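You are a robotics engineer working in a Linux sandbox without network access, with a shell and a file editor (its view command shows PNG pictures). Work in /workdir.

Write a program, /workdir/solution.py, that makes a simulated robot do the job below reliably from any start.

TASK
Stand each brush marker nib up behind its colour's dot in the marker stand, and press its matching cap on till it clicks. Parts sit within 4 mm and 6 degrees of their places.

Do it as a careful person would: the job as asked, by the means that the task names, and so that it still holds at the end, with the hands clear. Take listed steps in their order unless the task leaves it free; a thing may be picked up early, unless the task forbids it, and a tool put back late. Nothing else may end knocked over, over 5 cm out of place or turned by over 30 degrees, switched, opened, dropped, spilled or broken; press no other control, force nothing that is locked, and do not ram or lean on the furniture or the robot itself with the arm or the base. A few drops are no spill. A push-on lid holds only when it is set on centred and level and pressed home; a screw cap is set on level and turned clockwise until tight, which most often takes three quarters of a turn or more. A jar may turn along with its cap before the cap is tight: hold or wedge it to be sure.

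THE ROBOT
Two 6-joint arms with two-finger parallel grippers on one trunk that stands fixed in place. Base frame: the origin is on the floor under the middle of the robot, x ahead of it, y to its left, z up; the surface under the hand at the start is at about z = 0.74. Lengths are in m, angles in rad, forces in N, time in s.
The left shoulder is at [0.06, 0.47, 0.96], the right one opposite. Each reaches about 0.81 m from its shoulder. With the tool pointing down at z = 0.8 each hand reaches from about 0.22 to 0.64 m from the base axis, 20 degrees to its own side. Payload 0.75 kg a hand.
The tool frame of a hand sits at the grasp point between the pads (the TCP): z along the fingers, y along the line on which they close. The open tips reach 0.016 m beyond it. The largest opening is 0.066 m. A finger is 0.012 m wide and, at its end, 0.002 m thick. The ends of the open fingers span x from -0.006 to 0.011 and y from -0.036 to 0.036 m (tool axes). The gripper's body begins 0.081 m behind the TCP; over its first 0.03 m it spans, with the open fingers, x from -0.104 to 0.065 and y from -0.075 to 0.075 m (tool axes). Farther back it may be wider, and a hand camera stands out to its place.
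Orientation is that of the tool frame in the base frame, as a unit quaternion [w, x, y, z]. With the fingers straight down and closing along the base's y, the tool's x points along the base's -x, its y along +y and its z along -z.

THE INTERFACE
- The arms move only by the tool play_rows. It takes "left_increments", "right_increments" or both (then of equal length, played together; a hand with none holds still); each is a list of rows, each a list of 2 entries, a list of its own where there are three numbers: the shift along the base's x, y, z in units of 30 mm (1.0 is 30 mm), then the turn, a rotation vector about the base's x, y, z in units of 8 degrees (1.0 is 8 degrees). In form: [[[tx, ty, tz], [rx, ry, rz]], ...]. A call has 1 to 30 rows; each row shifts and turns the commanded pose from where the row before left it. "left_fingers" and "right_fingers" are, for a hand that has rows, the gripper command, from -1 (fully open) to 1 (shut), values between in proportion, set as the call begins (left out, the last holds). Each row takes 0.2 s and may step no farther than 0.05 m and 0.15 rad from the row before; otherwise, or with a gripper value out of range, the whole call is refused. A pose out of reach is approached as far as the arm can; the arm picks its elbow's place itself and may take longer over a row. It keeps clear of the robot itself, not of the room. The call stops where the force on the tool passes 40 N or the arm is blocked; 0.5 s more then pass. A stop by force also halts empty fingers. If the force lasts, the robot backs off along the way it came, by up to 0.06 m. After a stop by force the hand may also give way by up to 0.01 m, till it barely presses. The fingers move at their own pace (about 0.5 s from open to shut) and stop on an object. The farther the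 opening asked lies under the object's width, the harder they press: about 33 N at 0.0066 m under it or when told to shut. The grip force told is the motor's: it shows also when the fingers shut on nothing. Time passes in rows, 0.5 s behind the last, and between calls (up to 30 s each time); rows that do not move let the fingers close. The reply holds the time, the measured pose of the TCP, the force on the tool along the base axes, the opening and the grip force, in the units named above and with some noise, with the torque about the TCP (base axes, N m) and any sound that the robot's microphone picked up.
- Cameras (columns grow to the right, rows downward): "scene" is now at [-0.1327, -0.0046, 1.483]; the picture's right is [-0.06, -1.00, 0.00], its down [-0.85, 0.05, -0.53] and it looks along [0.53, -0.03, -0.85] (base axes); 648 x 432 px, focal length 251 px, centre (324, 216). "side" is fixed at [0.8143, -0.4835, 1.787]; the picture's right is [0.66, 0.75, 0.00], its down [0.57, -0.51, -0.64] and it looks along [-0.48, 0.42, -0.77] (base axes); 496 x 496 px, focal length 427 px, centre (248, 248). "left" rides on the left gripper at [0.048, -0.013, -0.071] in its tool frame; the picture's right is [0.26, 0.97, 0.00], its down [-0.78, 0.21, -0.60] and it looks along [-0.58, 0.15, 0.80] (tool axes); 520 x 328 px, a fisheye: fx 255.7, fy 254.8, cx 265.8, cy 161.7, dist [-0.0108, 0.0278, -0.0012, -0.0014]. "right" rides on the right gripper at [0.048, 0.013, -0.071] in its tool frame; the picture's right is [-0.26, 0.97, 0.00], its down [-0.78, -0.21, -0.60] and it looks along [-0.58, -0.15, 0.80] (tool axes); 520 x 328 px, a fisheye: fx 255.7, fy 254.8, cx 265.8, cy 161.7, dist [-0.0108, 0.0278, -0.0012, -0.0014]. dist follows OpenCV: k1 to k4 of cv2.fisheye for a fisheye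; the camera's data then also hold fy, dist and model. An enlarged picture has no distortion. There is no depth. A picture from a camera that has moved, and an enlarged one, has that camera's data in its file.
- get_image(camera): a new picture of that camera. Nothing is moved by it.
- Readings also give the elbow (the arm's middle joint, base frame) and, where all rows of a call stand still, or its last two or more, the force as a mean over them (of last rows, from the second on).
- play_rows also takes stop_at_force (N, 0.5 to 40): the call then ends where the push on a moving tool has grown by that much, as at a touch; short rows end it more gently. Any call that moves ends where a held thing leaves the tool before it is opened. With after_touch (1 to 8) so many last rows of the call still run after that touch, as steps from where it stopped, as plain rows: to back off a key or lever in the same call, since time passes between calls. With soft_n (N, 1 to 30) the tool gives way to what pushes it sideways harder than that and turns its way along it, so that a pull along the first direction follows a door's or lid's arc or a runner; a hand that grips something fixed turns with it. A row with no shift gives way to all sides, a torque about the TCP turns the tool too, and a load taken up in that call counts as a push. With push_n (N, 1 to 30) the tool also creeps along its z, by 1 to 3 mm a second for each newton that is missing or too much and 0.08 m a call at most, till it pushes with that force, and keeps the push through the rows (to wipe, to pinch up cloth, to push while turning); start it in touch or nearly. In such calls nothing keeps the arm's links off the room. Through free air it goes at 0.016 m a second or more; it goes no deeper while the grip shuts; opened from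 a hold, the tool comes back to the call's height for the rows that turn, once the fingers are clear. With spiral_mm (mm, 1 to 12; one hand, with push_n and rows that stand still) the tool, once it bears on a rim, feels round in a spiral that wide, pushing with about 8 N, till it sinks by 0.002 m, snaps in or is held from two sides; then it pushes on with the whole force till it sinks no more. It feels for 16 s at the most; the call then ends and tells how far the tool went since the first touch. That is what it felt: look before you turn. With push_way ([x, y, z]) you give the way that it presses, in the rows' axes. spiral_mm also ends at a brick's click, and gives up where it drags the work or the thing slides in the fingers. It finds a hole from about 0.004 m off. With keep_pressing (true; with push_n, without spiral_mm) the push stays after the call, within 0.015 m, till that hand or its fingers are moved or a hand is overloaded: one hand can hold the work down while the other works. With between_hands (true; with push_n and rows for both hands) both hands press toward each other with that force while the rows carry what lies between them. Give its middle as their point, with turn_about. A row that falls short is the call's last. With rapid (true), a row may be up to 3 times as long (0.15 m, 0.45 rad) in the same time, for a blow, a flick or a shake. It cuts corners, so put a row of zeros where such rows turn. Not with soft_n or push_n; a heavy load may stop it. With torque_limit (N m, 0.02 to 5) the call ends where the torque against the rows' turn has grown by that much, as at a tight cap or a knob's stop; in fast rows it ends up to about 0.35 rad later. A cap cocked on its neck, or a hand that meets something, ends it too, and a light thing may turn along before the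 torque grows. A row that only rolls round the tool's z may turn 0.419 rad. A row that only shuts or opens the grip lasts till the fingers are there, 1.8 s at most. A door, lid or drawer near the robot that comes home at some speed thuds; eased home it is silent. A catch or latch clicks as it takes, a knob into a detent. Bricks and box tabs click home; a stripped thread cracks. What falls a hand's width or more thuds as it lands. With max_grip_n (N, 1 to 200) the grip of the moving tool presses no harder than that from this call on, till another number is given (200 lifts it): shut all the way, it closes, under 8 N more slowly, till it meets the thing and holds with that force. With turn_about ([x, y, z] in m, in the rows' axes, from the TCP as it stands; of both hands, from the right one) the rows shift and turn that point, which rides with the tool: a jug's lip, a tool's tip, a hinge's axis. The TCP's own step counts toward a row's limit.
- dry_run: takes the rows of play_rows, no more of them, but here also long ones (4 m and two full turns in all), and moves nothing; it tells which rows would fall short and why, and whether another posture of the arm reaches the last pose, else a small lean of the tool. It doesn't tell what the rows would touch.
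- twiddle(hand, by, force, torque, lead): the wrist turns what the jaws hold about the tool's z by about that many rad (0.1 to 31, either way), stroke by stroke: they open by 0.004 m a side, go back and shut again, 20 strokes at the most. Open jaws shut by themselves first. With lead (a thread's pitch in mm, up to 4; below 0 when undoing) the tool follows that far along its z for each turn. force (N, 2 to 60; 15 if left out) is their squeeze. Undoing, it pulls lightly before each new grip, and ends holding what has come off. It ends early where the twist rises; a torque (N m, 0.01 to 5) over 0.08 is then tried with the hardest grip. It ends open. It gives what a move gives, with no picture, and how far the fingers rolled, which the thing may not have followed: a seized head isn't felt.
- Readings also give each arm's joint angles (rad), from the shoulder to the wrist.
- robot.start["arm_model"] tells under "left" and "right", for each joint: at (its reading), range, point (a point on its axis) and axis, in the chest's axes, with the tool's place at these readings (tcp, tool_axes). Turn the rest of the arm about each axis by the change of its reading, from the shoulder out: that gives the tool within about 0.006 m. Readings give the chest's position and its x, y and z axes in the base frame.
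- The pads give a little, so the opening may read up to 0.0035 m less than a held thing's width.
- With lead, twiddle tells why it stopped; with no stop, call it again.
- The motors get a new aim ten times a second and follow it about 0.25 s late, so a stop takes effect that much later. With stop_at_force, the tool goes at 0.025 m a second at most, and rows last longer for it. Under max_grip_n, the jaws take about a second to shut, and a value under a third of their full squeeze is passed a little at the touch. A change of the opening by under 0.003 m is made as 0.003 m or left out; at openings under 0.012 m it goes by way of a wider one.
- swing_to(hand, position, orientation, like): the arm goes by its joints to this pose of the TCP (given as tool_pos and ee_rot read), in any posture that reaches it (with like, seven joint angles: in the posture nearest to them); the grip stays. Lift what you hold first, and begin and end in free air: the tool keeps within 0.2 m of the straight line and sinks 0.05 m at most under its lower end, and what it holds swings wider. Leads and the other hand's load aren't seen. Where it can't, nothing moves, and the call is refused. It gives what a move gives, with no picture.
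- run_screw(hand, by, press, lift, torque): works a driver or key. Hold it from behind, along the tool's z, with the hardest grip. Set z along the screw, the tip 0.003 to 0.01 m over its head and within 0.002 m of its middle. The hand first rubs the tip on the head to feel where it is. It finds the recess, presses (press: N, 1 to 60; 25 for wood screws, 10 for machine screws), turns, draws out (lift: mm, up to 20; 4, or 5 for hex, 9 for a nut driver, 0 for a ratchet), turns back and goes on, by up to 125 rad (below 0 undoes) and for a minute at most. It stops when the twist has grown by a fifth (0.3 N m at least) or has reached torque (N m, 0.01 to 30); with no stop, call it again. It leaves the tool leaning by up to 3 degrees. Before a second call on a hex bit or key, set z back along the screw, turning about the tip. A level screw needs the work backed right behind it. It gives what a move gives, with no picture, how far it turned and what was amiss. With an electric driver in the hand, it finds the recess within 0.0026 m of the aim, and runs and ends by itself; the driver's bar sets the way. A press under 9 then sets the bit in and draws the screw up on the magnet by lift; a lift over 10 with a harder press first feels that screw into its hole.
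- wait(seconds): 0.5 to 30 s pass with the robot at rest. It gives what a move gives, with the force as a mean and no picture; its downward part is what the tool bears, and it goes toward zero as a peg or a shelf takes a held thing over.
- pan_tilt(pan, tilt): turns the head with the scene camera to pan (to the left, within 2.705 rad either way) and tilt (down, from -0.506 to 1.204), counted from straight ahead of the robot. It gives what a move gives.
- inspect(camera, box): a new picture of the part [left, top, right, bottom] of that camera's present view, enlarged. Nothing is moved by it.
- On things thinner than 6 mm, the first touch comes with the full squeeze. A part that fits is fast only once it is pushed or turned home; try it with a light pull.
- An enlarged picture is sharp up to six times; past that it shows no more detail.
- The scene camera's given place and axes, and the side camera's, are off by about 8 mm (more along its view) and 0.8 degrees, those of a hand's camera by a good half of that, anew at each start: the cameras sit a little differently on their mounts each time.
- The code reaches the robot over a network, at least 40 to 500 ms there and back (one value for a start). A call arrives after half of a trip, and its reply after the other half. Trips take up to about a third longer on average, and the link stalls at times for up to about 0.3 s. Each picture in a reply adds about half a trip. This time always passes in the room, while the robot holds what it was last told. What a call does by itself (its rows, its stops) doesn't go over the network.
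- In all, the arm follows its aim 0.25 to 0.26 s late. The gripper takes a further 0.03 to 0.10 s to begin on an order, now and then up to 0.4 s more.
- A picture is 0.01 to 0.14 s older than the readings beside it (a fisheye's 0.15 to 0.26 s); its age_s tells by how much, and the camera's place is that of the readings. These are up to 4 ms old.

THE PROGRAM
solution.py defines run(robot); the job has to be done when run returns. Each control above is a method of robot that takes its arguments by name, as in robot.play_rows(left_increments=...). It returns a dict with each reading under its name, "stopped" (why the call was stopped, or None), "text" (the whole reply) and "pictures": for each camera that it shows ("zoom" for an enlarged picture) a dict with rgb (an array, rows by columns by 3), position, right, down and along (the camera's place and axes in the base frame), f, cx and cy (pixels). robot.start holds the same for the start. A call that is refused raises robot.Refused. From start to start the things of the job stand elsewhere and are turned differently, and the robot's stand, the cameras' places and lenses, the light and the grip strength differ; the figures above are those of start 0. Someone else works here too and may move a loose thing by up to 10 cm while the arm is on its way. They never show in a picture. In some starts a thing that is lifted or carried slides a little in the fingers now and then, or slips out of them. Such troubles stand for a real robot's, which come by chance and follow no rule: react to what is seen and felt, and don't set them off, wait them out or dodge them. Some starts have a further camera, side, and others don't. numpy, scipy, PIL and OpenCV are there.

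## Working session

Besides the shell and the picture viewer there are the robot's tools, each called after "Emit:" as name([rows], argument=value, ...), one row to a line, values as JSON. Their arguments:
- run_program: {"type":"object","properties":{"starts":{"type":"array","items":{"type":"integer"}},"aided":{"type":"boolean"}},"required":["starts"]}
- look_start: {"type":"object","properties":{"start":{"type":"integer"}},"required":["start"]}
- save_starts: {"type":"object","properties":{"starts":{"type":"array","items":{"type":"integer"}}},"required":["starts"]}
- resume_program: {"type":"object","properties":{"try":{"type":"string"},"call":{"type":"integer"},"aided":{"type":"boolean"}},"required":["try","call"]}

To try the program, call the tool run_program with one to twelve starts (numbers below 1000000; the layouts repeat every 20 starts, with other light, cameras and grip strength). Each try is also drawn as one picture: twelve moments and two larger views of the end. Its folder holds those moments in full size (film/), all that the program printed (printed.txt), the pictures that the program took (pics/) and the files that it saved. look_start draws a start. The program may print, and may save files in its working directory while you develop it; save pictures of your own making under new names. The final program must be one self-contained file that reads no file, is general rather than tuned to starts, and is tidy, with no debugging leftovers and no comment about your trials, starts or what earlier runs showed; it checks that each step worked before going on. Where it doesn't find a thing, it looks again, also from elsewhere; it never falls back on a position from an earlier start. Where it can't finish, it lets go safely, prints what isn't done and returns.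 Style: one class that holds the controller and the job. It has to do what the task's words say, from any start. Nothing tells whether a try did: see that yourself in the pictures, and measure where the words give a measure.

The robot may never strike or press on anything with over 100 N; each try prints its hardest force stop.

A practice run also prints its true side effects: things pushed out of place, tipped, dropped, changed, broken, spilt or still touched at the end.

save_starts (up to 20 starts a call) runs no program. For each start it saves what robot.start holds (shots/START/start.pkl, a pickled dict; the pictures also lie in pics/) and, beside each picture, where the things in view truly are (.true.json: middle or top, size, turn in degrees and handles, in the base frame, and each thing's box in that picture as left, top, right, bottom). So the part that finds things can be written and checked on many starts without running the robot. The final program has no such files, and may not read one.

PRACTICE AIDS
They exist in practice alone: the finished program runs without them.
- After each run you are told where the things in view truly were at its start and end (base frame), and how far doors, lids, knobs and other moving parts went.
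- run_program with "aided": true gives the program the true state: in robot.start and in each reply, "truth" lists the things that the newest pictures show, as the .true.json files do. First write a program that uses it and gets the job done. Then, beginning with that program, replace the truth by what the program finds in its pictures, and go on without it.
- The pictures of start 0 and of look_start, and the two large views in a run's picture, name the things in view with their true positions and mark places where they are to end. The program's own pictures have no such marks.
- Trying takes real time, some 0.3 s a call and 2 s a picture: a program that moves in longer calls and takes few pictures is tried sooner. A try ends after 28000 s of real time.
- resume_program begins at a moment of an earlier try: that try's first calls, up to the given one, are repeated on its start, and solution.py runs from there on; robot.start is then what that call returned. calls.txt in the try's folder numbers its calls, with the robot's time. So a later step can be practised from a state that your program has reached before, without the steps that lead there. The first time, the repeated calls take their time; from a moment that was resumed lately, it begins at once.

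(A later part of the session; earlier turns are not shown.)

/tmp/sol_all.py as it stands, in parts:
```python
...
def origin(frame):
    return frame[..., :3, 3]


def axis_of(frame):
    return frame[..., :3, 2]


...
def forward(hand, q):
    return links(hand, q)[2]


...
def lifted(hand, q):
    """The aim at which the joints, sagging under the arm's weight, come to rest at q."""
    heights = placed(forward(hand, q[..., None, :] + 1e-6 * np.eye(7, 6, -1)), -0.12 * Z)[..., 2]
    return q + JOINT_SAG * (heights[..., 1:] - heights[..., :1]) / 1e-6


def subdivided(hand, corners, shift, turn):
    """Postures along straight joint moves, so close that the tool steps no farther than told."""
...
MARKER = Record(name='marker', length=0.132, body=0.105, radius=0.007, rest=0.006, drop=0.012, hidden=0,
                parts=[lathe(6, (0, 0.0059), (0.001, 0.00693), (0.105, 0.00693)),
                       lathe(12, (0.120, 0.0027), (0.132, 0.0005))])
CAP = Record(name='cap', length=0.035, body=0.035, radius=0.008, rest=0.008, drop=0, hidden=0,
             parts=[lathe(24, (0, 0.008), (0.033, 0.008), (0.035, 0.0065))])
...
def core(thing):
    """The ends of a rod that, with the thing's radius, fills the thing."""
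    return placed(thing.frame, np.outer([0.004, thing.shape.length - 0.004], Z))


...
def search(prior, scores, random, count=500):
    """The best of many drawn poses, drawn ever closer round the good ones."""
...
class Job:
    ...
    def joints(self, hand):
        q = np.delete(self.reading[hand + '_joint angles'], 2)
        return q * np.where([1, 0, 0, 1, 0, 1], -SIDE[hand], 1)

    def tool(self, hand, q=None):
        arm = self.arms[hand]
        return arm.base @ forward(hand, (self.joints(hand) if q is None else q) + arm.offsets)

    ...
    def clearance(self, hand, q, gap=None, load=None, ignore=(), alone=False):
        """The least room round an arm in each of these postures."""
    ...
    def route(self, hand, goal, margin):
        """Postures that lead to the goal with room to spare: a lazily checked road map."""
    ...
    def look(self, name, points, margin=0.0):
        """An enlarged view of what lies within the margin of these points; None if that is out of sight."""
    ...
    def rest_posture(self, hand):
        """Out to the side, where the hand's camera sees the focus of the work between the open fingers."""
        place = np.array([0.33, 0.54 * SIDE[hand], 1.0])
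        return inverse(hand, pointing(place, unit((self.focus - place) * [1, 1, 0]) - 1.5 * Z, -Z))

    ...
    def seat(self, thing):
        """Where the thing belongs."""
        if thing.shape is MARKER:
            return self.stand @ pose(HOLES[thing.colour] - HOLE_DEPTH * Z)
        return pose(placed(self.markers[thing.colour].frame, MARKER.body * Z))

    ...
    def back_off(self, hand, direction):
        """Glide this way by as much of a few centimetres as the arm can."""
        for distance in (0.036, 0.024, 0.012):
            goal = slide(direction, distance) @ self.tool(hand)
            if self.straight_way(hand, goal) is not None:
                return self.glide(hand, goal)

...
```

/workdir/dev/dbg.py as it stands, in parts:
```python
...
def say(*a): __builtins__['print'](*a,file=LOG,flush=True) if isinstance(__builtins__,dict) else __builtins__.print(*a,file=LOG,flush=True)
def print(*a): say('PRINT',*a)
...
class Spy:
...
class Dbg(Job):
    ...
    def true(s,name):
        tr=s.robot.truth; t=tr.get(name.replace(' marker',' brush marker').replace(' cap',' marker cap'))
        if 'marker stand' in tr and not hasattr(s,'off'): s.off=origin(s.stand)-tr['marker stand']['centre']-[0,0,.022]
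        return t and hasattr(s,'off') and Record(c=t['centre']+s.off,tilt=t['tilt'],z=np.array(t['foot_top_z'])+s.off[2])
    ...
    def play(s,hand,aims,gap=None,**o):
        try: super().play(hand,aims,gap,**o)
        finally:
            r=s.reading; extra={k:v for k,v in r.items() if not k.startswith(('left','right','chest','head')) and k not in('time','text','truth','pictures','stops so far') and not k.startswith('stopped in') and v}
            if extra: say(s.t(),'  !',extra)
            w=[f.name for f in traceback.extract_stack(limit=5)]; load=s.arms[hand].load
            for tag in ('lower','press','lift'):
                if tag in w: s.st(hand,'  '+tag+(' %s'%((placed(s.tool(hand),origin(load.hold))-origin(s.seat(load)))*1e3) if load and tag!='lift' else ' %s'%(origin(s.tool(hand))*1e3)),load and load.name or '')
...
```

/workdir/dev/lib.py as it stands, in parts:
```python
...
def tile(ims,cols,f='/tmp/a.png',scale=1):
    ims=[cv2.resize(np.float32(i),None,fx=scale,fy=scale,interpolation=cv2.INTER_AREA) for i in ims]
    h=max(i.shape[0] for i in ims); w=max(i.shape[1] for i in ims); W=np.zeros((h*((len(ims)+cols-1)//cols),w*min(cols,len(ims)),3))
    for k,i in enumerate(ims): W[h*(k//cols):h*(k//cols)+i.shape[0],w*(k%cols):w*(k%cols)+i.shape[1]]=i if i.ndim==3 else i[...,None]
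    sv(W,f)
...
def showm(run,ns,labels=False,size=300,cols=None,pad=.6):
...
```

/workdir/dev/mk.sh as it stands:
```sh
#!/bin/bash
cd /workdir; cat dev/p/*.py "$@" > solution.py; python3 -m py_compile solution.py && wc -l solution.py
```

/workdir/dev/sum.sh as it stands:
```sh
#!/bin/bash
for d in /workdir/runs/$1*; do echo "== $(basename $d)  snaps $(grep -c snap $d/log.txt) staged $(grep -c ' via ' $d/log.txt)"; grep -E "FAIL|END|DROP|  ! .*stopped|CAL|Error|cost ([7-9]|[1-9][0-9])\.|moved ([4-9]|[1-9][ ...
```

```bash
cd /workdir; dev/sum.sh 017; awk '/ADV blue cap/{f=1} f{print} /FAIL blue/{n++; if(n==2)exit}' runs/017_start27/log.txt | grep -vE "evidence|right_way|PRINT" | cut -c1-170 | head -50
```

```text
== 017_start21  snaps 8 staged 0
122/61 CAL 0.89 stand [525.  -33.9 791.9] yaw 13
346/211  stand moved 4.2
1169/805 END [] real 1317 cpu 45
== 017_start24  snaps 8 staged 2
120/64 CAL 1.15 stand [464.8   0.2 791.8] yaw -89
386/261  stand moved 6.3
518/358  stand moved 5.5
524/368  stand moved 5.6
781/574  stand moved 5.4
1048/807 END [] real 1248 cpu 65
== 017_start25  snaps 8 staged 1
135/63 CAL 1.07 stand [540.3   1.5 793.4] yaw -3
1206/792 END [] real 1329 cpu 45
== 017_start27  snaps 9 staged 2
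126/64 CAL 1.07 stand [518.3 -45.4 792.8] yaw -88
481/299 FAIL yellow cap it does not sit on its marker [advance, put_cap_on]
496/314 FAIL yellow cap it is no longer where it was [advance, examine]
    (+3 more)
1322/847 FAIL blue cap it does not sit on its marker [advance, put_cap_on]
1357/868 FAIL blue cap it is no longer where it was [advance, examine]
    (+1 more)
1444/912 FAIL blue cap neither hand can get at it [advance, plan, plan]
    (+1 more)
1534/956 FAIL blue cap it is no longer where it was [advance, pick]
1785/1092 FAIL blue cap it is nowhere to be seen [advance, hunt]
    raise RuntimeError(it is nowhere to be seen)
RuntimeError: it is nowhere to be seen
    except Exception as e: say(s.t(),FAIL,name,e,[x.name for x in traceback.extract_tb(e.__traceback__)][2:]); s.snap(fail); s.fails=getattr(s,fails,0
AssertionError
1785/1092 END [(blue cap, loose)] real 1808 cpu 98
== 017_start28  snaps 8 staged 1
120/64 CAL 1.26 stand [ 426.4 -109.3  791.7] yaw -4
1035/811 END [] real 1219 cpu 57
== 017_start30  snaps 8 staged 3
121/63 CAL 1.2 stand [511.9  67.  791.9] yaw -91
1166/842 END [] real 1331 cpu 74
== 017_start33  snaps 8 staged 4
130/63 CAL 1.28 stand [467.8 -17.3 792.2] yaw -59
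1161/716 FAIL teal cap it is no longer where it was [advance, pick]
1376/860 END [] real 1505 cpu 84
== 017_start34  snaps 8 staged 0
123/62 CAL 1.22 stand [456.6 -34.1 791.9] yaw -179
1117/803 END [] real 1295 cpu 52
1249/797 ADV blue cap loose
1249/801  m242 examine blue cap tilt 0.0 like [94] sh [100] err [ 1.  -0.7  0.5] 0
1253/803  m244 examine blue cap tilt 0.4 like [94 94] sh [100  98] err [ 1.1 -0.7 -0. ] 0
1253/803 PLAN blue cap right lean 70 cam above s 24 cost 0.2 at [ 38.3 -34.4  76.6]  cpu 0.2
1260/806  m247 pick blue cap d [-0.1  0.1  0. ] turn 0.3 tilt 0.3 like [94] sh [96] err [ 0.9 -0.8  0.5] 0
1262/807  settle [-1.2  0.2  0.1] 1s
1264/808  settle [-0.4 -0.  -0.3] 3s
1268/810   lift [ 387.7 -346.4  816.2] F [-0.1, -0.1, -2.4] gap 0.0145 24.0 true [ 384.3 -343.4  804.8] 0 in hand [ 0.3 -0.6 12.3]
1274/817  m248 check_hold blue cap d [-1.8 -0.7  0.6] turn 6.4 tilt 6.2 like [35 85 68] sh [44 56 43] err [-0.3  0.3  0.2] 0
1274/817  m249 check_hold blue cap d [-1.7 -0.5  0.6] turn 6.1 tilt 5.9 like [35 85 66] sh [44 58 44] err [-0.3  0.5  0.3] 0
1278/819  settle [ 0.2 -0.5  1.4] 4s
1278/823  m250 check_hold blue cap d [-0.4 -0.   0.6] turn 1.2 tilt 1.3 like [29 85 74] sh [32 39 56] err [ 0.  -0.   0.4] 6
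1278/823  m251 check_hold blue cap d [-0.4  0.3  0.6] turn 0.6 tilt 0.6 like [28 85 72] sh [30 41 55] err [-0.2  0.2  0.3] 6
1280/824   lower [ 0.8  0.3 22.4] F [7.3, 5.3, -0.8] gap 0.0145 23.8 true [533.3 -99.4 903.8] 7 in hand [-1.5  0.2 12. ]
1282/825   lower [ 0.8 -0.1 17. ] F [3.1, 1.5, 0.9] gap 0.0145 23.9 true [532.3 -99.4 898.8] 8 in hand [-1.  -0.6 11.7]
1284/826   lower [ 1.6 -0.1  9.5] F [0.8, 0.8, 1.0] gap 0.0145 24.3 true [533.3 -99.4 890.8] 8 in hand [-1.1 -0.5 12.2]
1285/827   lower [1.5 0.1 4. ] F [1.3, 0.0, 4.3] gap 0.0145 24.0 true [533.3 -99.4 885.8] 8 in hand [-1.1 -0.3 11.7]
1287/828   press [0.7 0.3 2.8] F [0.3, 0.8, 6.3] gap 0.0145 24.4 true [532.3 -98.4 884.8] 8 in hand [-0.3 -0.5 11.7]
1288/829   press [ 0.8 -0.3  2.6] F [-3.0, -1.6, 10.2] gap 0.0145 23.9 true [532.3 -99.4 884.8] 7 in hand [-0.6 -0.6 11.4]
1289/830   press [0.  0.7 2. ] F [-3.5, -2.5, 12.5] gap 0.0145 23.2 true [532.3 -98.4 883.8] 7 in hand [-0.7  0.2 11.9]
1290/831   press [0.2 1.2 2.2] F [-1.9, 0.1, 15.5] gap 0.0145 23.7 true [531.3 -98.4 883.8] 7 in hand [-1.3 -1.  11.7]
1291/832   press [-0.2  1.   2.1] F [-3.1, -1.2, 19.0] gap 0.0145 24.3 true [531.3 -98.4 883.8] 7 in hand [-1.  -0.7 11.7]
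1293/833   press [0.  0.7 2. ] F [-0.7, 1.1, 19.1] gap 0.0145 24.3 true [531.3 -98.4 883.8] 7 in hand [-0.8 -0.8 11.7]
1294/834   ! {'heard': 'snap'}
1294/834   press [ -5.   -2.7 -11.1] F [-2.9, -1.8, 17.4] gap 0.0136 24.1 true [ 525.3 -102.4  882.8] 5 in hand [ 2.3 -1.  -0.2]
1296/835   press [ -5.2  -2.7 -11.2] F [-1.6, -1.2, 0.2] gap 0.0136 23.9 true [ 525.3 -102.4  883.8] 5 in hand [ 2.6 -0.7 -1.1]
1306/842  m252 check_seat blue cap d [-1.3 -0.6  4.6] turn 3.6 tilt 3.6 like [ 0 44  0] sh [ 0 43  0] err [-13.6  45.6 -10. ] 25
1316/846  m253 check_seat blue cap d [-1.3 -0.7  7.1] turn 3.3 tilt 3.3 like [ 0 45  0  0 -1] sh [ 0 43  0  0  0] err [-13.5  45.5  -7.6] 25
1322/847 FAIL blue cap it does not sit on its marker ['advance', 'put_cap_on']
1322/847 ADV blue cap loose
1322/851  m254 check_seat blue cap d [-1.3 -0.9  7.3] turn 3.1 tilt 3.1 like [ 0 45  0] sh [ 0 44  0] err [-13.5  45.4  -7.3] 25
1330/855  m255 check_seat blue cap d [-1.3 -0.6  7.3] turn 2.9 tilt 2.9 like [ 0 45  0  0  0] sh [ 0 39  0  0  0] err [-13.5  45.6  -7.3] 25
1335/859  m256 examine blue cap tilt 90.0 like [67] sh [42] err [  73.4   13.4 -140. ] 25
1340/861  m258 examine blue cap tilt 18.4 like [72  0] sh [62  0] err [  49.1   19.2 -120.3] 25
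1343/863  m261 examine blue cap tilt 154.4 like [72  0  0] sh [63  0  0] err [  36.8   21.3 -107.4] 25
1346/865  m265 examine blue cap tilt 106.5 like [73  0  0  0] sh [63  0  0  0] err [  60.7   16.5 -129.6] 25
1357/868  m270 examine blue cap tilt 100.0 like [72  0  0  0  0] sh [65  0  0  0  0] err [  82.2   12.8 -150.7] 25
1357/868 FAIL blue cap it is no longer where it was ['advance', 'examine']
```

```bash
cd /workdir && grep -B16 "481/299 FAIL" runs/017_start27/log.txt | grep -vE "evidence|right_way|PRINT" | cut -c1-150; grep "PLAN yellow cap" runs/017_start27/log.txt; sed -n '834,840p' runs/017_start27/calls.txt; echo; for r in runs/01[2357]*; do echo -n "$(basename $r) "; grep -A1 "'snap'" $r/log.txt | grep press | python3 -c "
import sys,re
L=[re.search(r'press \[(.*?)\] F \[(.*?)\] gap \S+ (\S+)',l) for l in sys.stdin]
if L: print('grip',L[0][3],'F',[round(float(m[2].split(',')[2])) for m in L],'z',[round(float(m[1].split()[2])) for m in L])
else: print()"; done;  cat > /tmp/v.py <<'E'
exec(open('/workdir/dev/lib.py').read())
showm('017_start27',[250,252],size=330,cols=3,pad=2.1)
E
python3 /tmp/v.py
```

```text
433/275  m55 check_hold yellow cap d [ 0.  -0.3  0.4] turn 0.3 tilt 0.4 like [ 0 44 79] sh [ 0 58 58] err [-0.9  0.1  0.4] 1
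433/275  m56 check_hold yellow cap d [ 0.  -0.3  0.4] turn 0.3 tilt 0.4 like [ 0 44 79] sh [ 0 58 58] err [-0.9  0.2  0.4] 1
437/276   lower [ 0.3  0.3 24.3] F [-0.6, -1.0, 1.3] gap 0.0139 23.9 true [527.3  80.6 906.8] 0 in hand [ 7.7 -0.6 10.3]
438/277   lower [ 0.3  0.8 20.5] F [0.4, 1.4, 1.8] gap 0.0139 23.3 true [527.3  81.6 902.8] 0 in hand [ 7.7 -0.1 10.7]
441/278   lower [ 0.8 -0.1 10.5] F [0.6, 1.4, 1.7] gap 0.0136 23.9 true [528.3  80.6 893.8] 0 in hand [ 6.6 -0.3 10.5]
442/279   lower [ 0.2 -1.   0.9] F [-5.2, -8.0, 0.3] gap 0.0136 24.1 true [527.3  79.6 884.8] 0 in hand [ 6.5 -0.5  9.6]
444/280   press [ 0.5 -0.3  1.9] F [-4.6, -7.3, 3.5] gap 0.0136 24.4 true [527.3  80.6 884.8] 0 in hand [ 7.4  0.  10.1]
445/281   press [0.6 0.5 1.7] F [0.6, 0.4, 6.6] gap 0.0136 24.2 true [527.3  81.6 884.8] 0 in hand [ 7.2  0.3 10. ]
446/282   press [0.7 0.3 1.8] F [2.9, 3.9, 10.3] gap 0.0136 24.0 true [527.3  80.6 883.8] 0 in hand [ 8.2 -0.4 10.4]
448/283   press [0.6 1.1 1.2] F [2.4, 2.7, 14.3] gap 0.0136 23.7 true [527.3  81.6 883.8] 1 in hand [ 7.7 -0.2 10.1]
449/284   press [-0.2  0.5  1.4] F [-1.7, -0.1, 16.3] gap 0.0136 24.6 true [526.3  81.6 883.8] 1 in hand [ 7.9  0.4 10.2]
450/285   ! {'heard': 'snap'}
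450/285   press [-0.1 -0.3  0.1] F [0.3, -1.0, 19.5] gap 0.0136 24.0 true [527.3  80.6 882.8] 0 in hand [ 7.2 -0.1 10.7]
453/286   press [ 1.1 -0.9  2. ] F [-3.2, -5.9, -0.9] gap 0.0136 24.3 true [527.3  79.6 883.8] 1 in hand [ 8.7  0.  10.1]
467/294  m57 check_seat yellow cap d [-0.3 -8.3 -4.2] turn 5.6 tilt 5.6 like [ 68 -27 -11] sh [72  0  0] err [ 20.    3.8 -20.9] 12
475/298  m58 check_seat yellow cap d [-16.2 -10.4   5.3] turn 11.1 tilt 11.1 like [69 60 50 66 91] sh [56 46 59 40 68] err [  3.6   1.7 -11.4] 12
481/299 FAIL yellow cap it does not sit on its marker ['advance', 'put_cap_on']
404/251 PLAN yellow cap right lean 36 cam below s 24 cost 2.3 at [ 38.2 -29.2  76.6]  cpu 0.3
834 1293.8 s play_rows
835 1295.8 s play_rows
836 1297.6 s play_rows
837 1299.4 s play_rows
838 1305.0 s play_rows
839 1306.4 s play_rows
840 1306.5 s inspect

012_start0 grip 33.0 F [17, 14, 15, 18, 21, 26, 16, 19] z [2, 1, 2, 1, 0, 0, 2, 1]
013_start19 grip 32.6 F [14] z [0]
013_start2 grip 23.9 F [20, 17, 13, 19, 17, 19, 11, 19] z [-2, 1, 0, 0, -5, 1, 0, 0]
013_start5 grip 26.1 F [15, 13, 13, 21] z [1, 0, 1, 1]
013_start9 grip 30.4 F [22, 16, 22, 17, 17, 16, 21, 17] z [-1, 1, 0, 1, -1, 0, 1, 0]
015_start19 grip 32.9 F [16, 17, 15, 17, 17, 16, 15, 13] z [0, -2, 0, -2, 0, 2, 1, 1]
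015_start26 grip 29.9 F [13, 16, 16, 16, 19, 16, 22, 16] z [-2, 1, 1, 0, -10, 0, 0, 0]
015_start31 grip 32.8 F [20, 18, 20, 15, 18, 18, 17, 18] z [2, 2, 0, 3, 2, 1, 2, 2]
015_start35 grip 33.3 F [15, 22, 23, 14, 16, 19, 15, 20] z [1, 0, -1, 1, 1, 1, 0, 1]
015_start36 grip 33.0 F [18, 15, 21, 19, 15, 19, 18, 16] z [0, 1, 1, 0, -1, 0, 0, 0]
015_start5 
017_start21 grip 30.9 F [16, 14, 21, 15, 19, 14, 18, 15] z [0, -2, -1, 0, -2, -1, -1, 0]
017_start24 grip 28.7 F [16, 20, 18, 11, 16, 15, 18, 23] z [1, 0, 0, 0, 1, 0, 1, -3]
017_start25 grip 32.4 F [16, 16, 20, 22, 15, 20, 17, 14] z [0, 0, 0, 0, -1, 1, -1, 0]
017_start27 grip 24.0 F [20, 20, 24, 18, 18, 17, 13, 22] z [0, 0, 0, -1, 0, -11, 0, -12]
017_start28 grip 33.2 F [17, 12, 16, 23, 13, 13, 16, 20] z [-1, 0, 0, 1, -1, -1, -1, -2]
017_start30 grip 31.6 F [20, 18, 9, 15, 15, 17, 16, 16] z [-1, -2, 0, 0, -2, 0, -2, 0]
017_start33 grip 31.9 F [20, 22, 21, 18, 15, 17, 18, 16] z [0, 0, 2, 0, 0, 0, 0, 1]
017_start34 grip 33.2 F [20, 17, 17, 23, 17, 15, 15, 22] z [2, 0, 0, 0, 0, 0, 2, -2]
```

View /tmp/a.png

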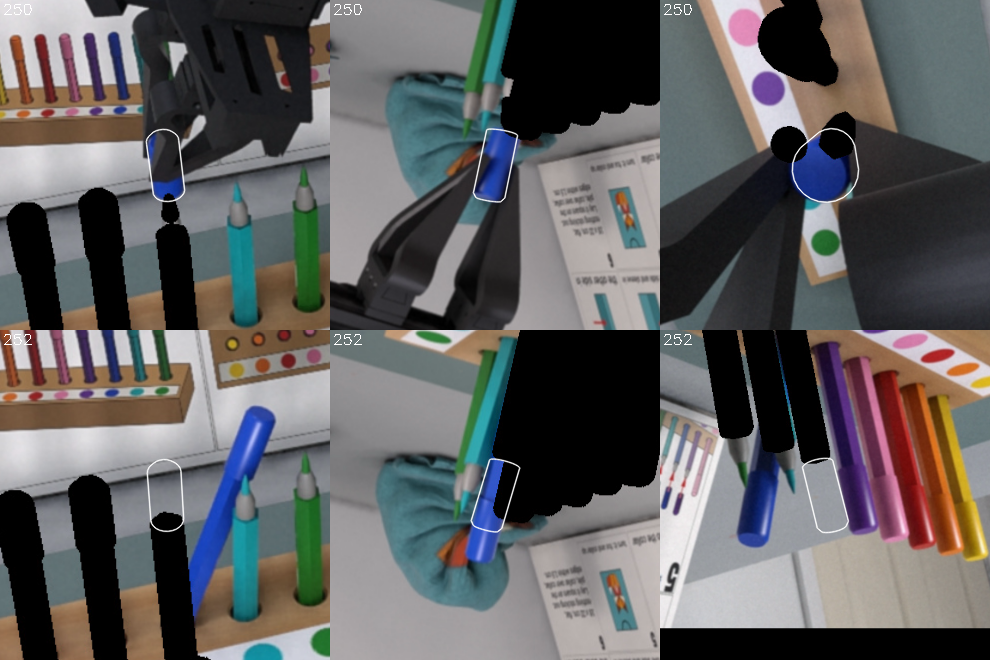

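```bash
cd /workdir && cat > dev/x8.py <<'E'
def run(robot):
    import numpy as np
    def show(tag,r):
        t={k['name']:k for k in r.get('truth') or []}
        print(tag,r['time'],np.round(r['right_tool_pos'],4),'gap',r['right_finger_gap'],r['right_finger_force'],r['right_force'],[(t[n]['centre'],t[n]['tilt']) for n in t if n.startswith('yellow marker cap')])
    show('start',robot.start); print(robot.start['text'][:300])
    for i in range(2): show('w',robot.wait(seconds=.5))
E
cp dev/x8.py solution.py; sed -n '285,291p' runs/017_start27/calls.txt
```

```text
285 450.5 s play_rows
286 453.2 s play_rows
287 455.4 s play_rows
288 457.2 s play_rows
289 463.9 s play_rows
290 465.5 s play_rows
291 466.9 s play_rows
```

Emit:
resume_program(try="017_start27", call=287, aided=true)

```text
start 27: the program ran to its end; ended at 458 s after 2 calls; force stops 0; side effects: none; picture: runs/018_start27/film.png
truly, at the start (base frame, m): marker stand middle [0.516, -0.046, 0.77], turned -88.0 degrees; yellow brush marker middle [0.589, 0.228, 0.754], turned 112.0 degrees; orange brush marker middle [0.553, -0.324, 0.754], turned 69.0 degrees; red brush marker middle [0.48, 0.224, 0.754], turned 113.0 degrees; pink brush marker middle [0.441, -0.327, 0.754], turned 71.0 degrees; purple brush marker middle [0.612, -0.314, 0.754], turned 66.0 degrees; blue brush marker middle [0.43, 0.231, 0.754], turned 117.0 degrees; teal brush marker middle [0.501, -0.317, 0.754], turned 67.0 degrees; green brush marker middle [0.538, 0.234, 0.754], turned 116.0 degrees; yellow marker cap middle [0.378, -0.292, 0.765], turned 92.0 degrees; orange marker cap middle [0.382, 0.151, 0.756], turned 112.0 degrees; red marker cap middle [0.381, -0.396, 0.765], turned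 92.0 degrees; pink marker cap middle [0.362, 0.244, 0.765], turned 92.0 degrees; purple marker cap middle [0.36, 0.296, 0.765], turned 92.0 degrees; blue marker cap middle [0.38, -0.344, 0.765], turned 92.0 degrees; teal marker cap middle [0.363, 0.192, 0.765], turned 92.0 degrees
truly, at the end (base frame, m): marker stand middle [0.516, -0.046, 0.77], turned -88.0 degrees; yellow brush marker middle [0.525, 0.081, 0.826], turned -88.0 degrees; orange brush marker middle [0.525, 0.045, 0.826], turned -114.0 degrees; red brush marker middle [0.526, 0.009, 0.826], turned -2.0 degrees; pink brush marker middle [0.527, -0.027, 0.826], turned -105.0 degrees; purple brush marker middle [0.612, -0.314, 0.754], turned 66.0 degrees; blue brush marker middle [0.43, 0.231, 0.754], turned 118.0 degrees; teal brush marker middle [0.501, -0.317, 0.754], turned 67.0 degrees; green brush marker middle [0.538, 0.234, 0.754], turned 116.0 degrees; yellow marker cap middle [0.525, 0.081, 0.883], turned -54.0 degrees; orange marker cap middle [0.384, 0.152, 0.756], turned 26.0 degrees; red marker cap middle [0.381, -0.396, 0.765], turned 92.0 degrees; pink marker cap middle [0.362, 0.244, 0.765], turned 92.0 degrees; purple marker cap middle [0.36, 0.296, 0.765], turned 92.0 degrees; blue marker cap middle [0.38, -0.344, 0.765], turned 92.0 degrees; teal marker cap middle [0.363, 0.192, 0.765], turned 92.0 degrees
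start 455.4 [0.5272 0.072  0.8916] gap 0.0246 0.0 [-3.5, -6.1, -0.6] [([0.525, 0.081, 0.883], 0)]
time: 455.4
left_tool_pos: [0.3305, 0.5412, 1.0012]
left_ee_rot: [0.235, 0.547, 0.786, -0.165]
left_force: [0.2, -0.4, -0.1]
left_mean force: [-0.01, 0.14, 0.06]
left_moment: [-0.01, 0.04, -0.01]
left_finger_gap: 0.0658
left_finger_force: 0.0
left_joint angles: [-0.644, -0.173, 0.0, 2.075, 0.56, 1.4
w 456.5 [0.5273 0.0721 0.8918] gap 0.0246 0.0 [-2.7, -4.9, -0.2] [([0.525, 0.081, 0.883], 0)]
w 457.7 [0.5273 0.0721 0.892 ] gap 0.0246 0.0 [-3.6, -4.7, -0.2] [([0.525, 0.081, 0.883], 0)]
```

```bash
cd /workdir && ls runs/017_start27 runs/017_start27/s | head -30 | tr '\n' ' '; python3 - <<'E'
import base64,pickle,glob
b=base64.b64encode(open('/workdir/runs/017_start27/s/0251_plan.pkl','rb').read()).decode()
open('/workdir/dev/x8.py','w').write('SNAP=%r\n'%b+'''
import base64
def run(robot):
    j=Dbg.__new__(Dbg); vars(j).update(pickle.loads(base64.b64decode(SNAP))); j.robot=Spy(robot); j.reading=robot.start
    for t in j.things: t.shape=MARKER if t.name.endswith('marker') else CAP
    h='right'; cap=j.caps[0]; cap.frame=j.seat(cap); j.focus=origin(cap.frame); a=j.arms[h]; a.gap=.0246; a.aim=forward(h,lifted(h,j.joints(h)))
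    def show(tag):
        tr=j.true('yellow cap'); say(tag,(origin(j.tool(h))-origin(cap.frame))*1e3,axis_of(j.tool(h))*100,'clear %.1f'%(j.clearance(h,j.joints(h))*1e3),tr and ((tr.c-origin(cap.frame))*1e3,tr.tilt))
    def pics():
        for n in j.cameras: j.look(n,core(cap),.06)
    pics(); show('start')
    j.back_off(h,-axis_of(j.tool(h))); show('back'); pics()
    c=j.route(h,j.rest_posture(h),.03); say(c)
    for q in subdivided(h,lifted(h,c),.035,.125)[:7]: j.play(h,q[None]); show('row')
''')
E
dev/mk.sh dev/dbg.py dev/x8.py
```

```text
runs/017_start27: calls.txt film film.png log.txt m pics printed.txt s solution.py  runs/017_start27/s: 0094_plan.pkl 0132_plan.pkl 0173_plan.pkl 0213_plan.pkl 0251_plan.pkl 0299_fail.pkl 0314_fail.pkl 0335_fail.pkl 0356_fail.pkl 0380_fail.pkl 0391_plan.pkl 0435_plan.pkl 0479_plan.pkl 0528_plan.pkl 0566_plan.pkl 0588_plan.pkl 0625_plan.pkl 0696_plan.pkl 1602 solution.py
```

Emit:
resume_program(try="017_start27", call=287, aided=true)

```text
start 27: the program ran to its end; ended at 464 s after 14 calls; force stops 0; side effects: none; picture: runs/019_start27/film.png
truly, at the start (base frame, m): marker stand middle [0.516, -0.046, 0.77], turned -88.0 degrees; yellow brush marker middle [0.589, 0.228, 0.754], turned 112.0 degrees; orange brush marker middle [0.553, -0.324, 0.754], turned 69.0 degrees; red brush marker middle [0.48, 0.224, 0.754], turned 113.0 degrees; pink brush marker middle [0.441, -0.327, 0.754], turned 71.0 degrees; purple brush marker middle [0.612, -0.314, 0.754], turned 66.0 degrees; blue brush marker middle [0.43, 0.231, 0.754], turned 117.0 degrees; teal brush marker middle [0.501, -0.317, 0.754], turned 67.0 degrees; green brush marker middle [0.538, 0.234, 0.754], turned 116.0 degrees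; yellow marker cap middle [0.378, -0.292, 0.765], turned 92.0 degrees; orange marker cap middle [0.382, 0.151, 0.756], turned 112.0 degrees; red marker cap middle [0.381, -0.396, 0.765], turned 92.0 degrees; pink marker cap middle [0.362, 0.244, 0.765], turned 92.0 degrees; purple marker cap middle [0.36, 0.296, 0.765], turned 92.0 degrees; blue marker cap middle [0.38, -0.344, 0.765], turned 92.0 degrees; teal marker cap middle [0.363, 0.192, 0.765], turned 92.0 degrees
truly, at the end (base frame, m): marker stand middle [0.516, -0.046, 0.77], turned -88.0 degrees; yellow brush marker middle [0.525, 0.081, 0.826], turned -88.0 degrees; orange brush marker middle [0.525, 0.045, 0.826], turned -114.0 degrees; red brush marker middle [0.526, 0.009, 0.826], turned -2.0 degrees; pink brush marker middle [0.527, -0.027, 0.826], turned -105.0 degrees; purple brush marker middle [0.612, -0.314, 0.754], turned 66.0 degrees; blue brush marker middle [0.43, 0.231, 0.754], turned 118.0 degrees; teal brush marker middle [0.501, -0.317, 0.754], turned 67.0 degrees; green brush marker middle [0.538, 0.234, 0.754], turned 116.0 degrees; yellow marker cap middle [0.525, 0.081, 0.883], turned -54.0 degrees; orange marker cap middle [0.384, 0.152, 0.756], turned 26.0 degrees; red marker cap middle [0.381, -0.396, 0.765], turned 92.0 degrees; pink marker cap middle [0.362, 0.244, 0.765], turned 92.0 degrees; purple marker cap middle [0.36, 0.296, 0.765], turned 92.0 degrees; blue marker cap middle [0.38, -0.344, 0.765], turned 92.0 degrees; teal marker cap middle [0.363, 0.192, 0.765], turned 92.0 degrees
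```

```bash
cd /workdir && cat runs/019_start27/log.txt; ls runs/019_start27/pics | grep png | tr '\n' ' '; ls runs/017_start27/film | tr '\n' ' '; cat > /tmp/v.py <<'E'
exec(open('/workdir/dev/lib.py').read())
fs=sorted(glob.glob('/workdir/runs/019_start27/pics/*zoom*.png'))
ims=[np.array(Image.open(f).convert('RGB')) for f in fs[:6]]; ims=[cv2.resize(i,None,fx=330/max(i.shape),fy=330/max(i.shape),interpolation=cv2.INTER_AREA) for i in ims]
showm('017_start27',[57],size=330,cols=3,pad=2.6); a=np.array(Image.open('/tmp/a.png')); tile(ims+[a[:,i*330:i*330+330] for i in range(3)],3)
E
python3 /tmp/v.py
```

```text
start [-2.4 -3.4 29.9] [ 76.9  23.7 -59.4] clear -0.3 (array([ 0.7,  0.6, 18.2]), 0)
back [-30.7 -10.4  48.8] [ 76.9  24.1 -59.3] clear 16.5 (array([ 0.7,  0.6, 18.2]), 0)
[[ 1.   0.9  0.9 -0.9  0.8  1.2]
 [ 1.   0.9  0.8 -0.8  0.9  1.1]
 [-0.6 -0.2  2.1  0.6  1.5 -2. ]]
row [-31.4 -11.   68.2] [ 76.5  23.8 -59.8] clear 27.5 (array([ 0.7,  0.6, 18.2]), 0)
row [ -9.4 -39.3  74.1] [ 76.   19.1 -62.1] clear 28.3 (array([ 0.7,  0.6, 18.2]), 0)
row [  8.5 -69.4  75.7] [ 74.   14.5 -65.7] clear 33.1 (array([ 0.7,  0.6, 18.2]), 0)
row [ 23.7 -99.4  75.9] [ 72.2  10.1 -68.4] clear 37.1 (array([ 0.7,  0.6, 18.2]), 0)
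row [  36.3 -128.9   76.2] [ 69.6   5.7 -71.6] clear 39.6 (array([ 0.7,  0.6, 18.2]), 0)
row [  47.  -161.3   76.6] [ 66.6   1.8 -74.6] clear 52.5 (array([ 0.7,  0.6, 18.2]), 0)
row [  55.  -191.8   77.5] [ 63.6  -1.4 -77.1] clear 73.8 (array([ 0.7,  0.6, 18.2]), 0)
328_zoom.png 329_zoom.png 330_zoom.png 332_zoom.png 333_zoom.png 334_zoom.png 00_0s.png 01_57s.png 02_101s.png 03_181s.png 04_281s.png 05_397s.png 06_631s.png 07_821s.png 08_1018s.png 09_1262s.png 10_1477s.png 11_1785s.png 
```

View /tmp/a.png

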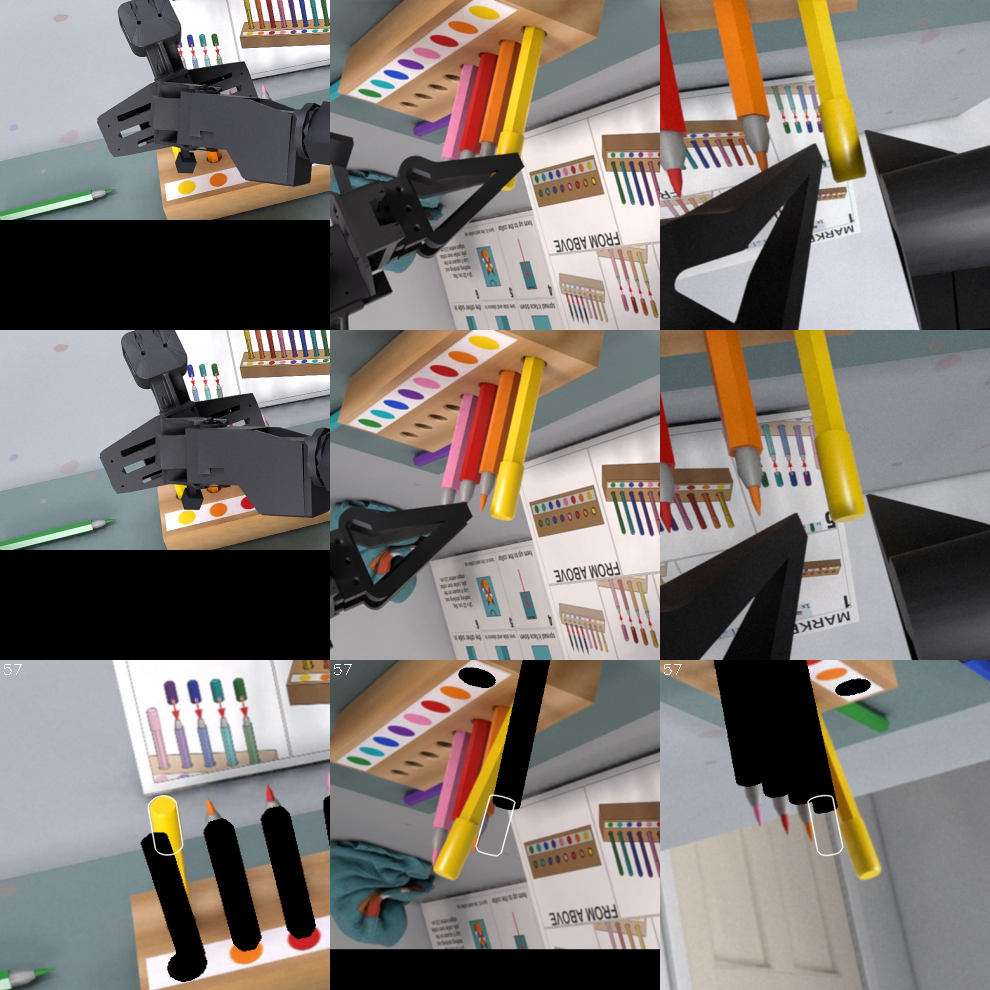

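```bash
cd /workdir && python3 - <<'E'
s=open('/workdir/dev/x8.py').read(); i=s.index("    j.back_off(h"); open('/workdir/dev/x9.py','w').write(s[:i]+"    say(robot.start['right_force'],robot.start['right_finger_gap'],robot.start.get('heard'))\n")
E
dev/mk.sh dev/dbg.py dev/x9.py
```

```text
1600 solution.py
```

Emit:
resume_program(try="017_start27", call=288, aided=true)

```text
start 27: the program ran to its end; ended at 458 s after 3 calls; force stops 0; side effects: marker yellow cap is still touched; picture: runs/020_start27/film.png
truly, at the start (base frame, m): marker stand middle [0.516, -0.046, 0.77], turned -88.0 degrees; yellow brush marker middle [0.589, 0.228, 0.754], turned 112.0 degrees; orange brush marker middle [0.553, -0.324, 0.754], turned 69.0 degrees; red brush marker middle [0.48, 0.224, 0.754], turned 113.0 degrees; pink brush marker middle [0.441, -0.327, 0.754], turned 71.0 degrees; purple brush marker middle [0.612, -0.314, 0.754], turned 66.0 degrees; blue brush marker middle [0.43, 0.231, 0.754], turned 117.0 degrees; teal brush marker middle [0.501, -0.317, 0.754], turned 67.0 degrees; green brush marker middle [0.538, 0.234, 0.754], turned 116.0 degrees; yellow marker cap middle [0.378, -0.292, 0.765], turned 92.0 degrees; orange marker cap middle [0.382, 0.151, 0.756], turned 112.0 degrees; red marker cap middle [0.381, -0.396, 0.765], turned 92.0 degrees; pink marker cap middle [0.362, 0.244, 0.765], turned 92.0 degrees; purple marker cap middle [0.36, 0.296, 0.765], turned 92.0 degrees; blue marker cap middle [0.38, -0.344, 0.765], turned 92.0 degrees; teal marker cap middle [0.363, 0.192, 0.765], turned 92.0 degrees
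truly, at the end (base frame, m): marker stand middle [0.516, -0.046, 0.77], turned -88.0 degrees; yellow brush marker middle [0.513, 0.078, 0.844], turned -88.0 degrees; orange brush marker middle [0.525, 0.045, 0.826], turned -114.0 degrees; red brush marker middle [0.526, 0.009, 0.826], turned -2.0 degrees; pink brush marker middle [0.527, -0.027, 0.826], turned -105.0 degrees; purple brush marker middle [0.612, -0.314, 0.754], turned 67.0 degrees; blue brush marker middle [0.43, 0.231, 0.754], turned 117.0 degrees; teal brush marker middle [0.501, -0.317, 0.754], turned 67.0 degrees; green brush marker middle [0.538, 0.234, 0.754], turned 116.0 degrees; yellow marker cap middle [0.503, 0.076, 0.9], turned -55.0 degrees; orange marker cap middle [0.384, 0.152, 0.756], turned 26.0 degrees; red marker cap middle [0.381, -0.396, 0.765], turned 92.0 degrees; pink marker cap middle [0.362, 0.244, 0.765], turned 92.0 degrees; purple marker cap middle [0.36, 0.296, 0.765], turned 92.0 degrees; blue marker cap middle [0.38, -0.344, 0.765], turned 92.0 degrees; teal marker cap middle [0.363, 0.192, 0.765], turned 92.0 degrees
```

```bash
cd /workdir && cat runs/020_start27/log.txt; grep -E "m[0-9]+ check_seat yellow cap" runs/017_start27/log.txt | cut -c1-170 | tail -5
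```

```text
start [-28.8 -12.7  49.7] [ 76.7  23.2 -59.8] clear 14.6 (array([-21.3,  -4.4,  35.2]), 10)
[4.9, 8.2, -0.9] 0.0246 None
539/340  m102 check_seat yellow cap d [-0.2 -8.3 -4.2] turn 5.8 tilt 5.8 like [ 68 -27 -11] sh [75  0  0] err [ 20.1   3.8 -20.8] 12
547/344  m103 check_seat yellow cap d [-17.1 -10.3   9.7] turn 11.6 tilt 11.7 like [71 60 57 62 64] sh [75 53 67 44 36] err [ 2.7  1.8 -7. ] 12
577/361  m124 check_seat yellow cap d [-0.4 -8.4 -4.1] turn 5.4 tilt 5.4 like [ 68 -27 -11] sh [74  0  0] err [ 19.8   3.7 -20.8] 12
587/365  m125 check_seat yellow cap d [-0.5 -8.4 -3.9] turn 5.4 tilt 5.4 like [ 68 -27 -11 -25   0] sh [74  0  0  0  0] err [ 19.8   3.7 -20.6] 12
631/385  m146 check_seat yellow cap d [-1.2  0.2  0.5] turn 0.2 tilt 0.2 like [65 70 68] sh [67 74 75] err [ 0.1 -0.5 -0.1] 0
```

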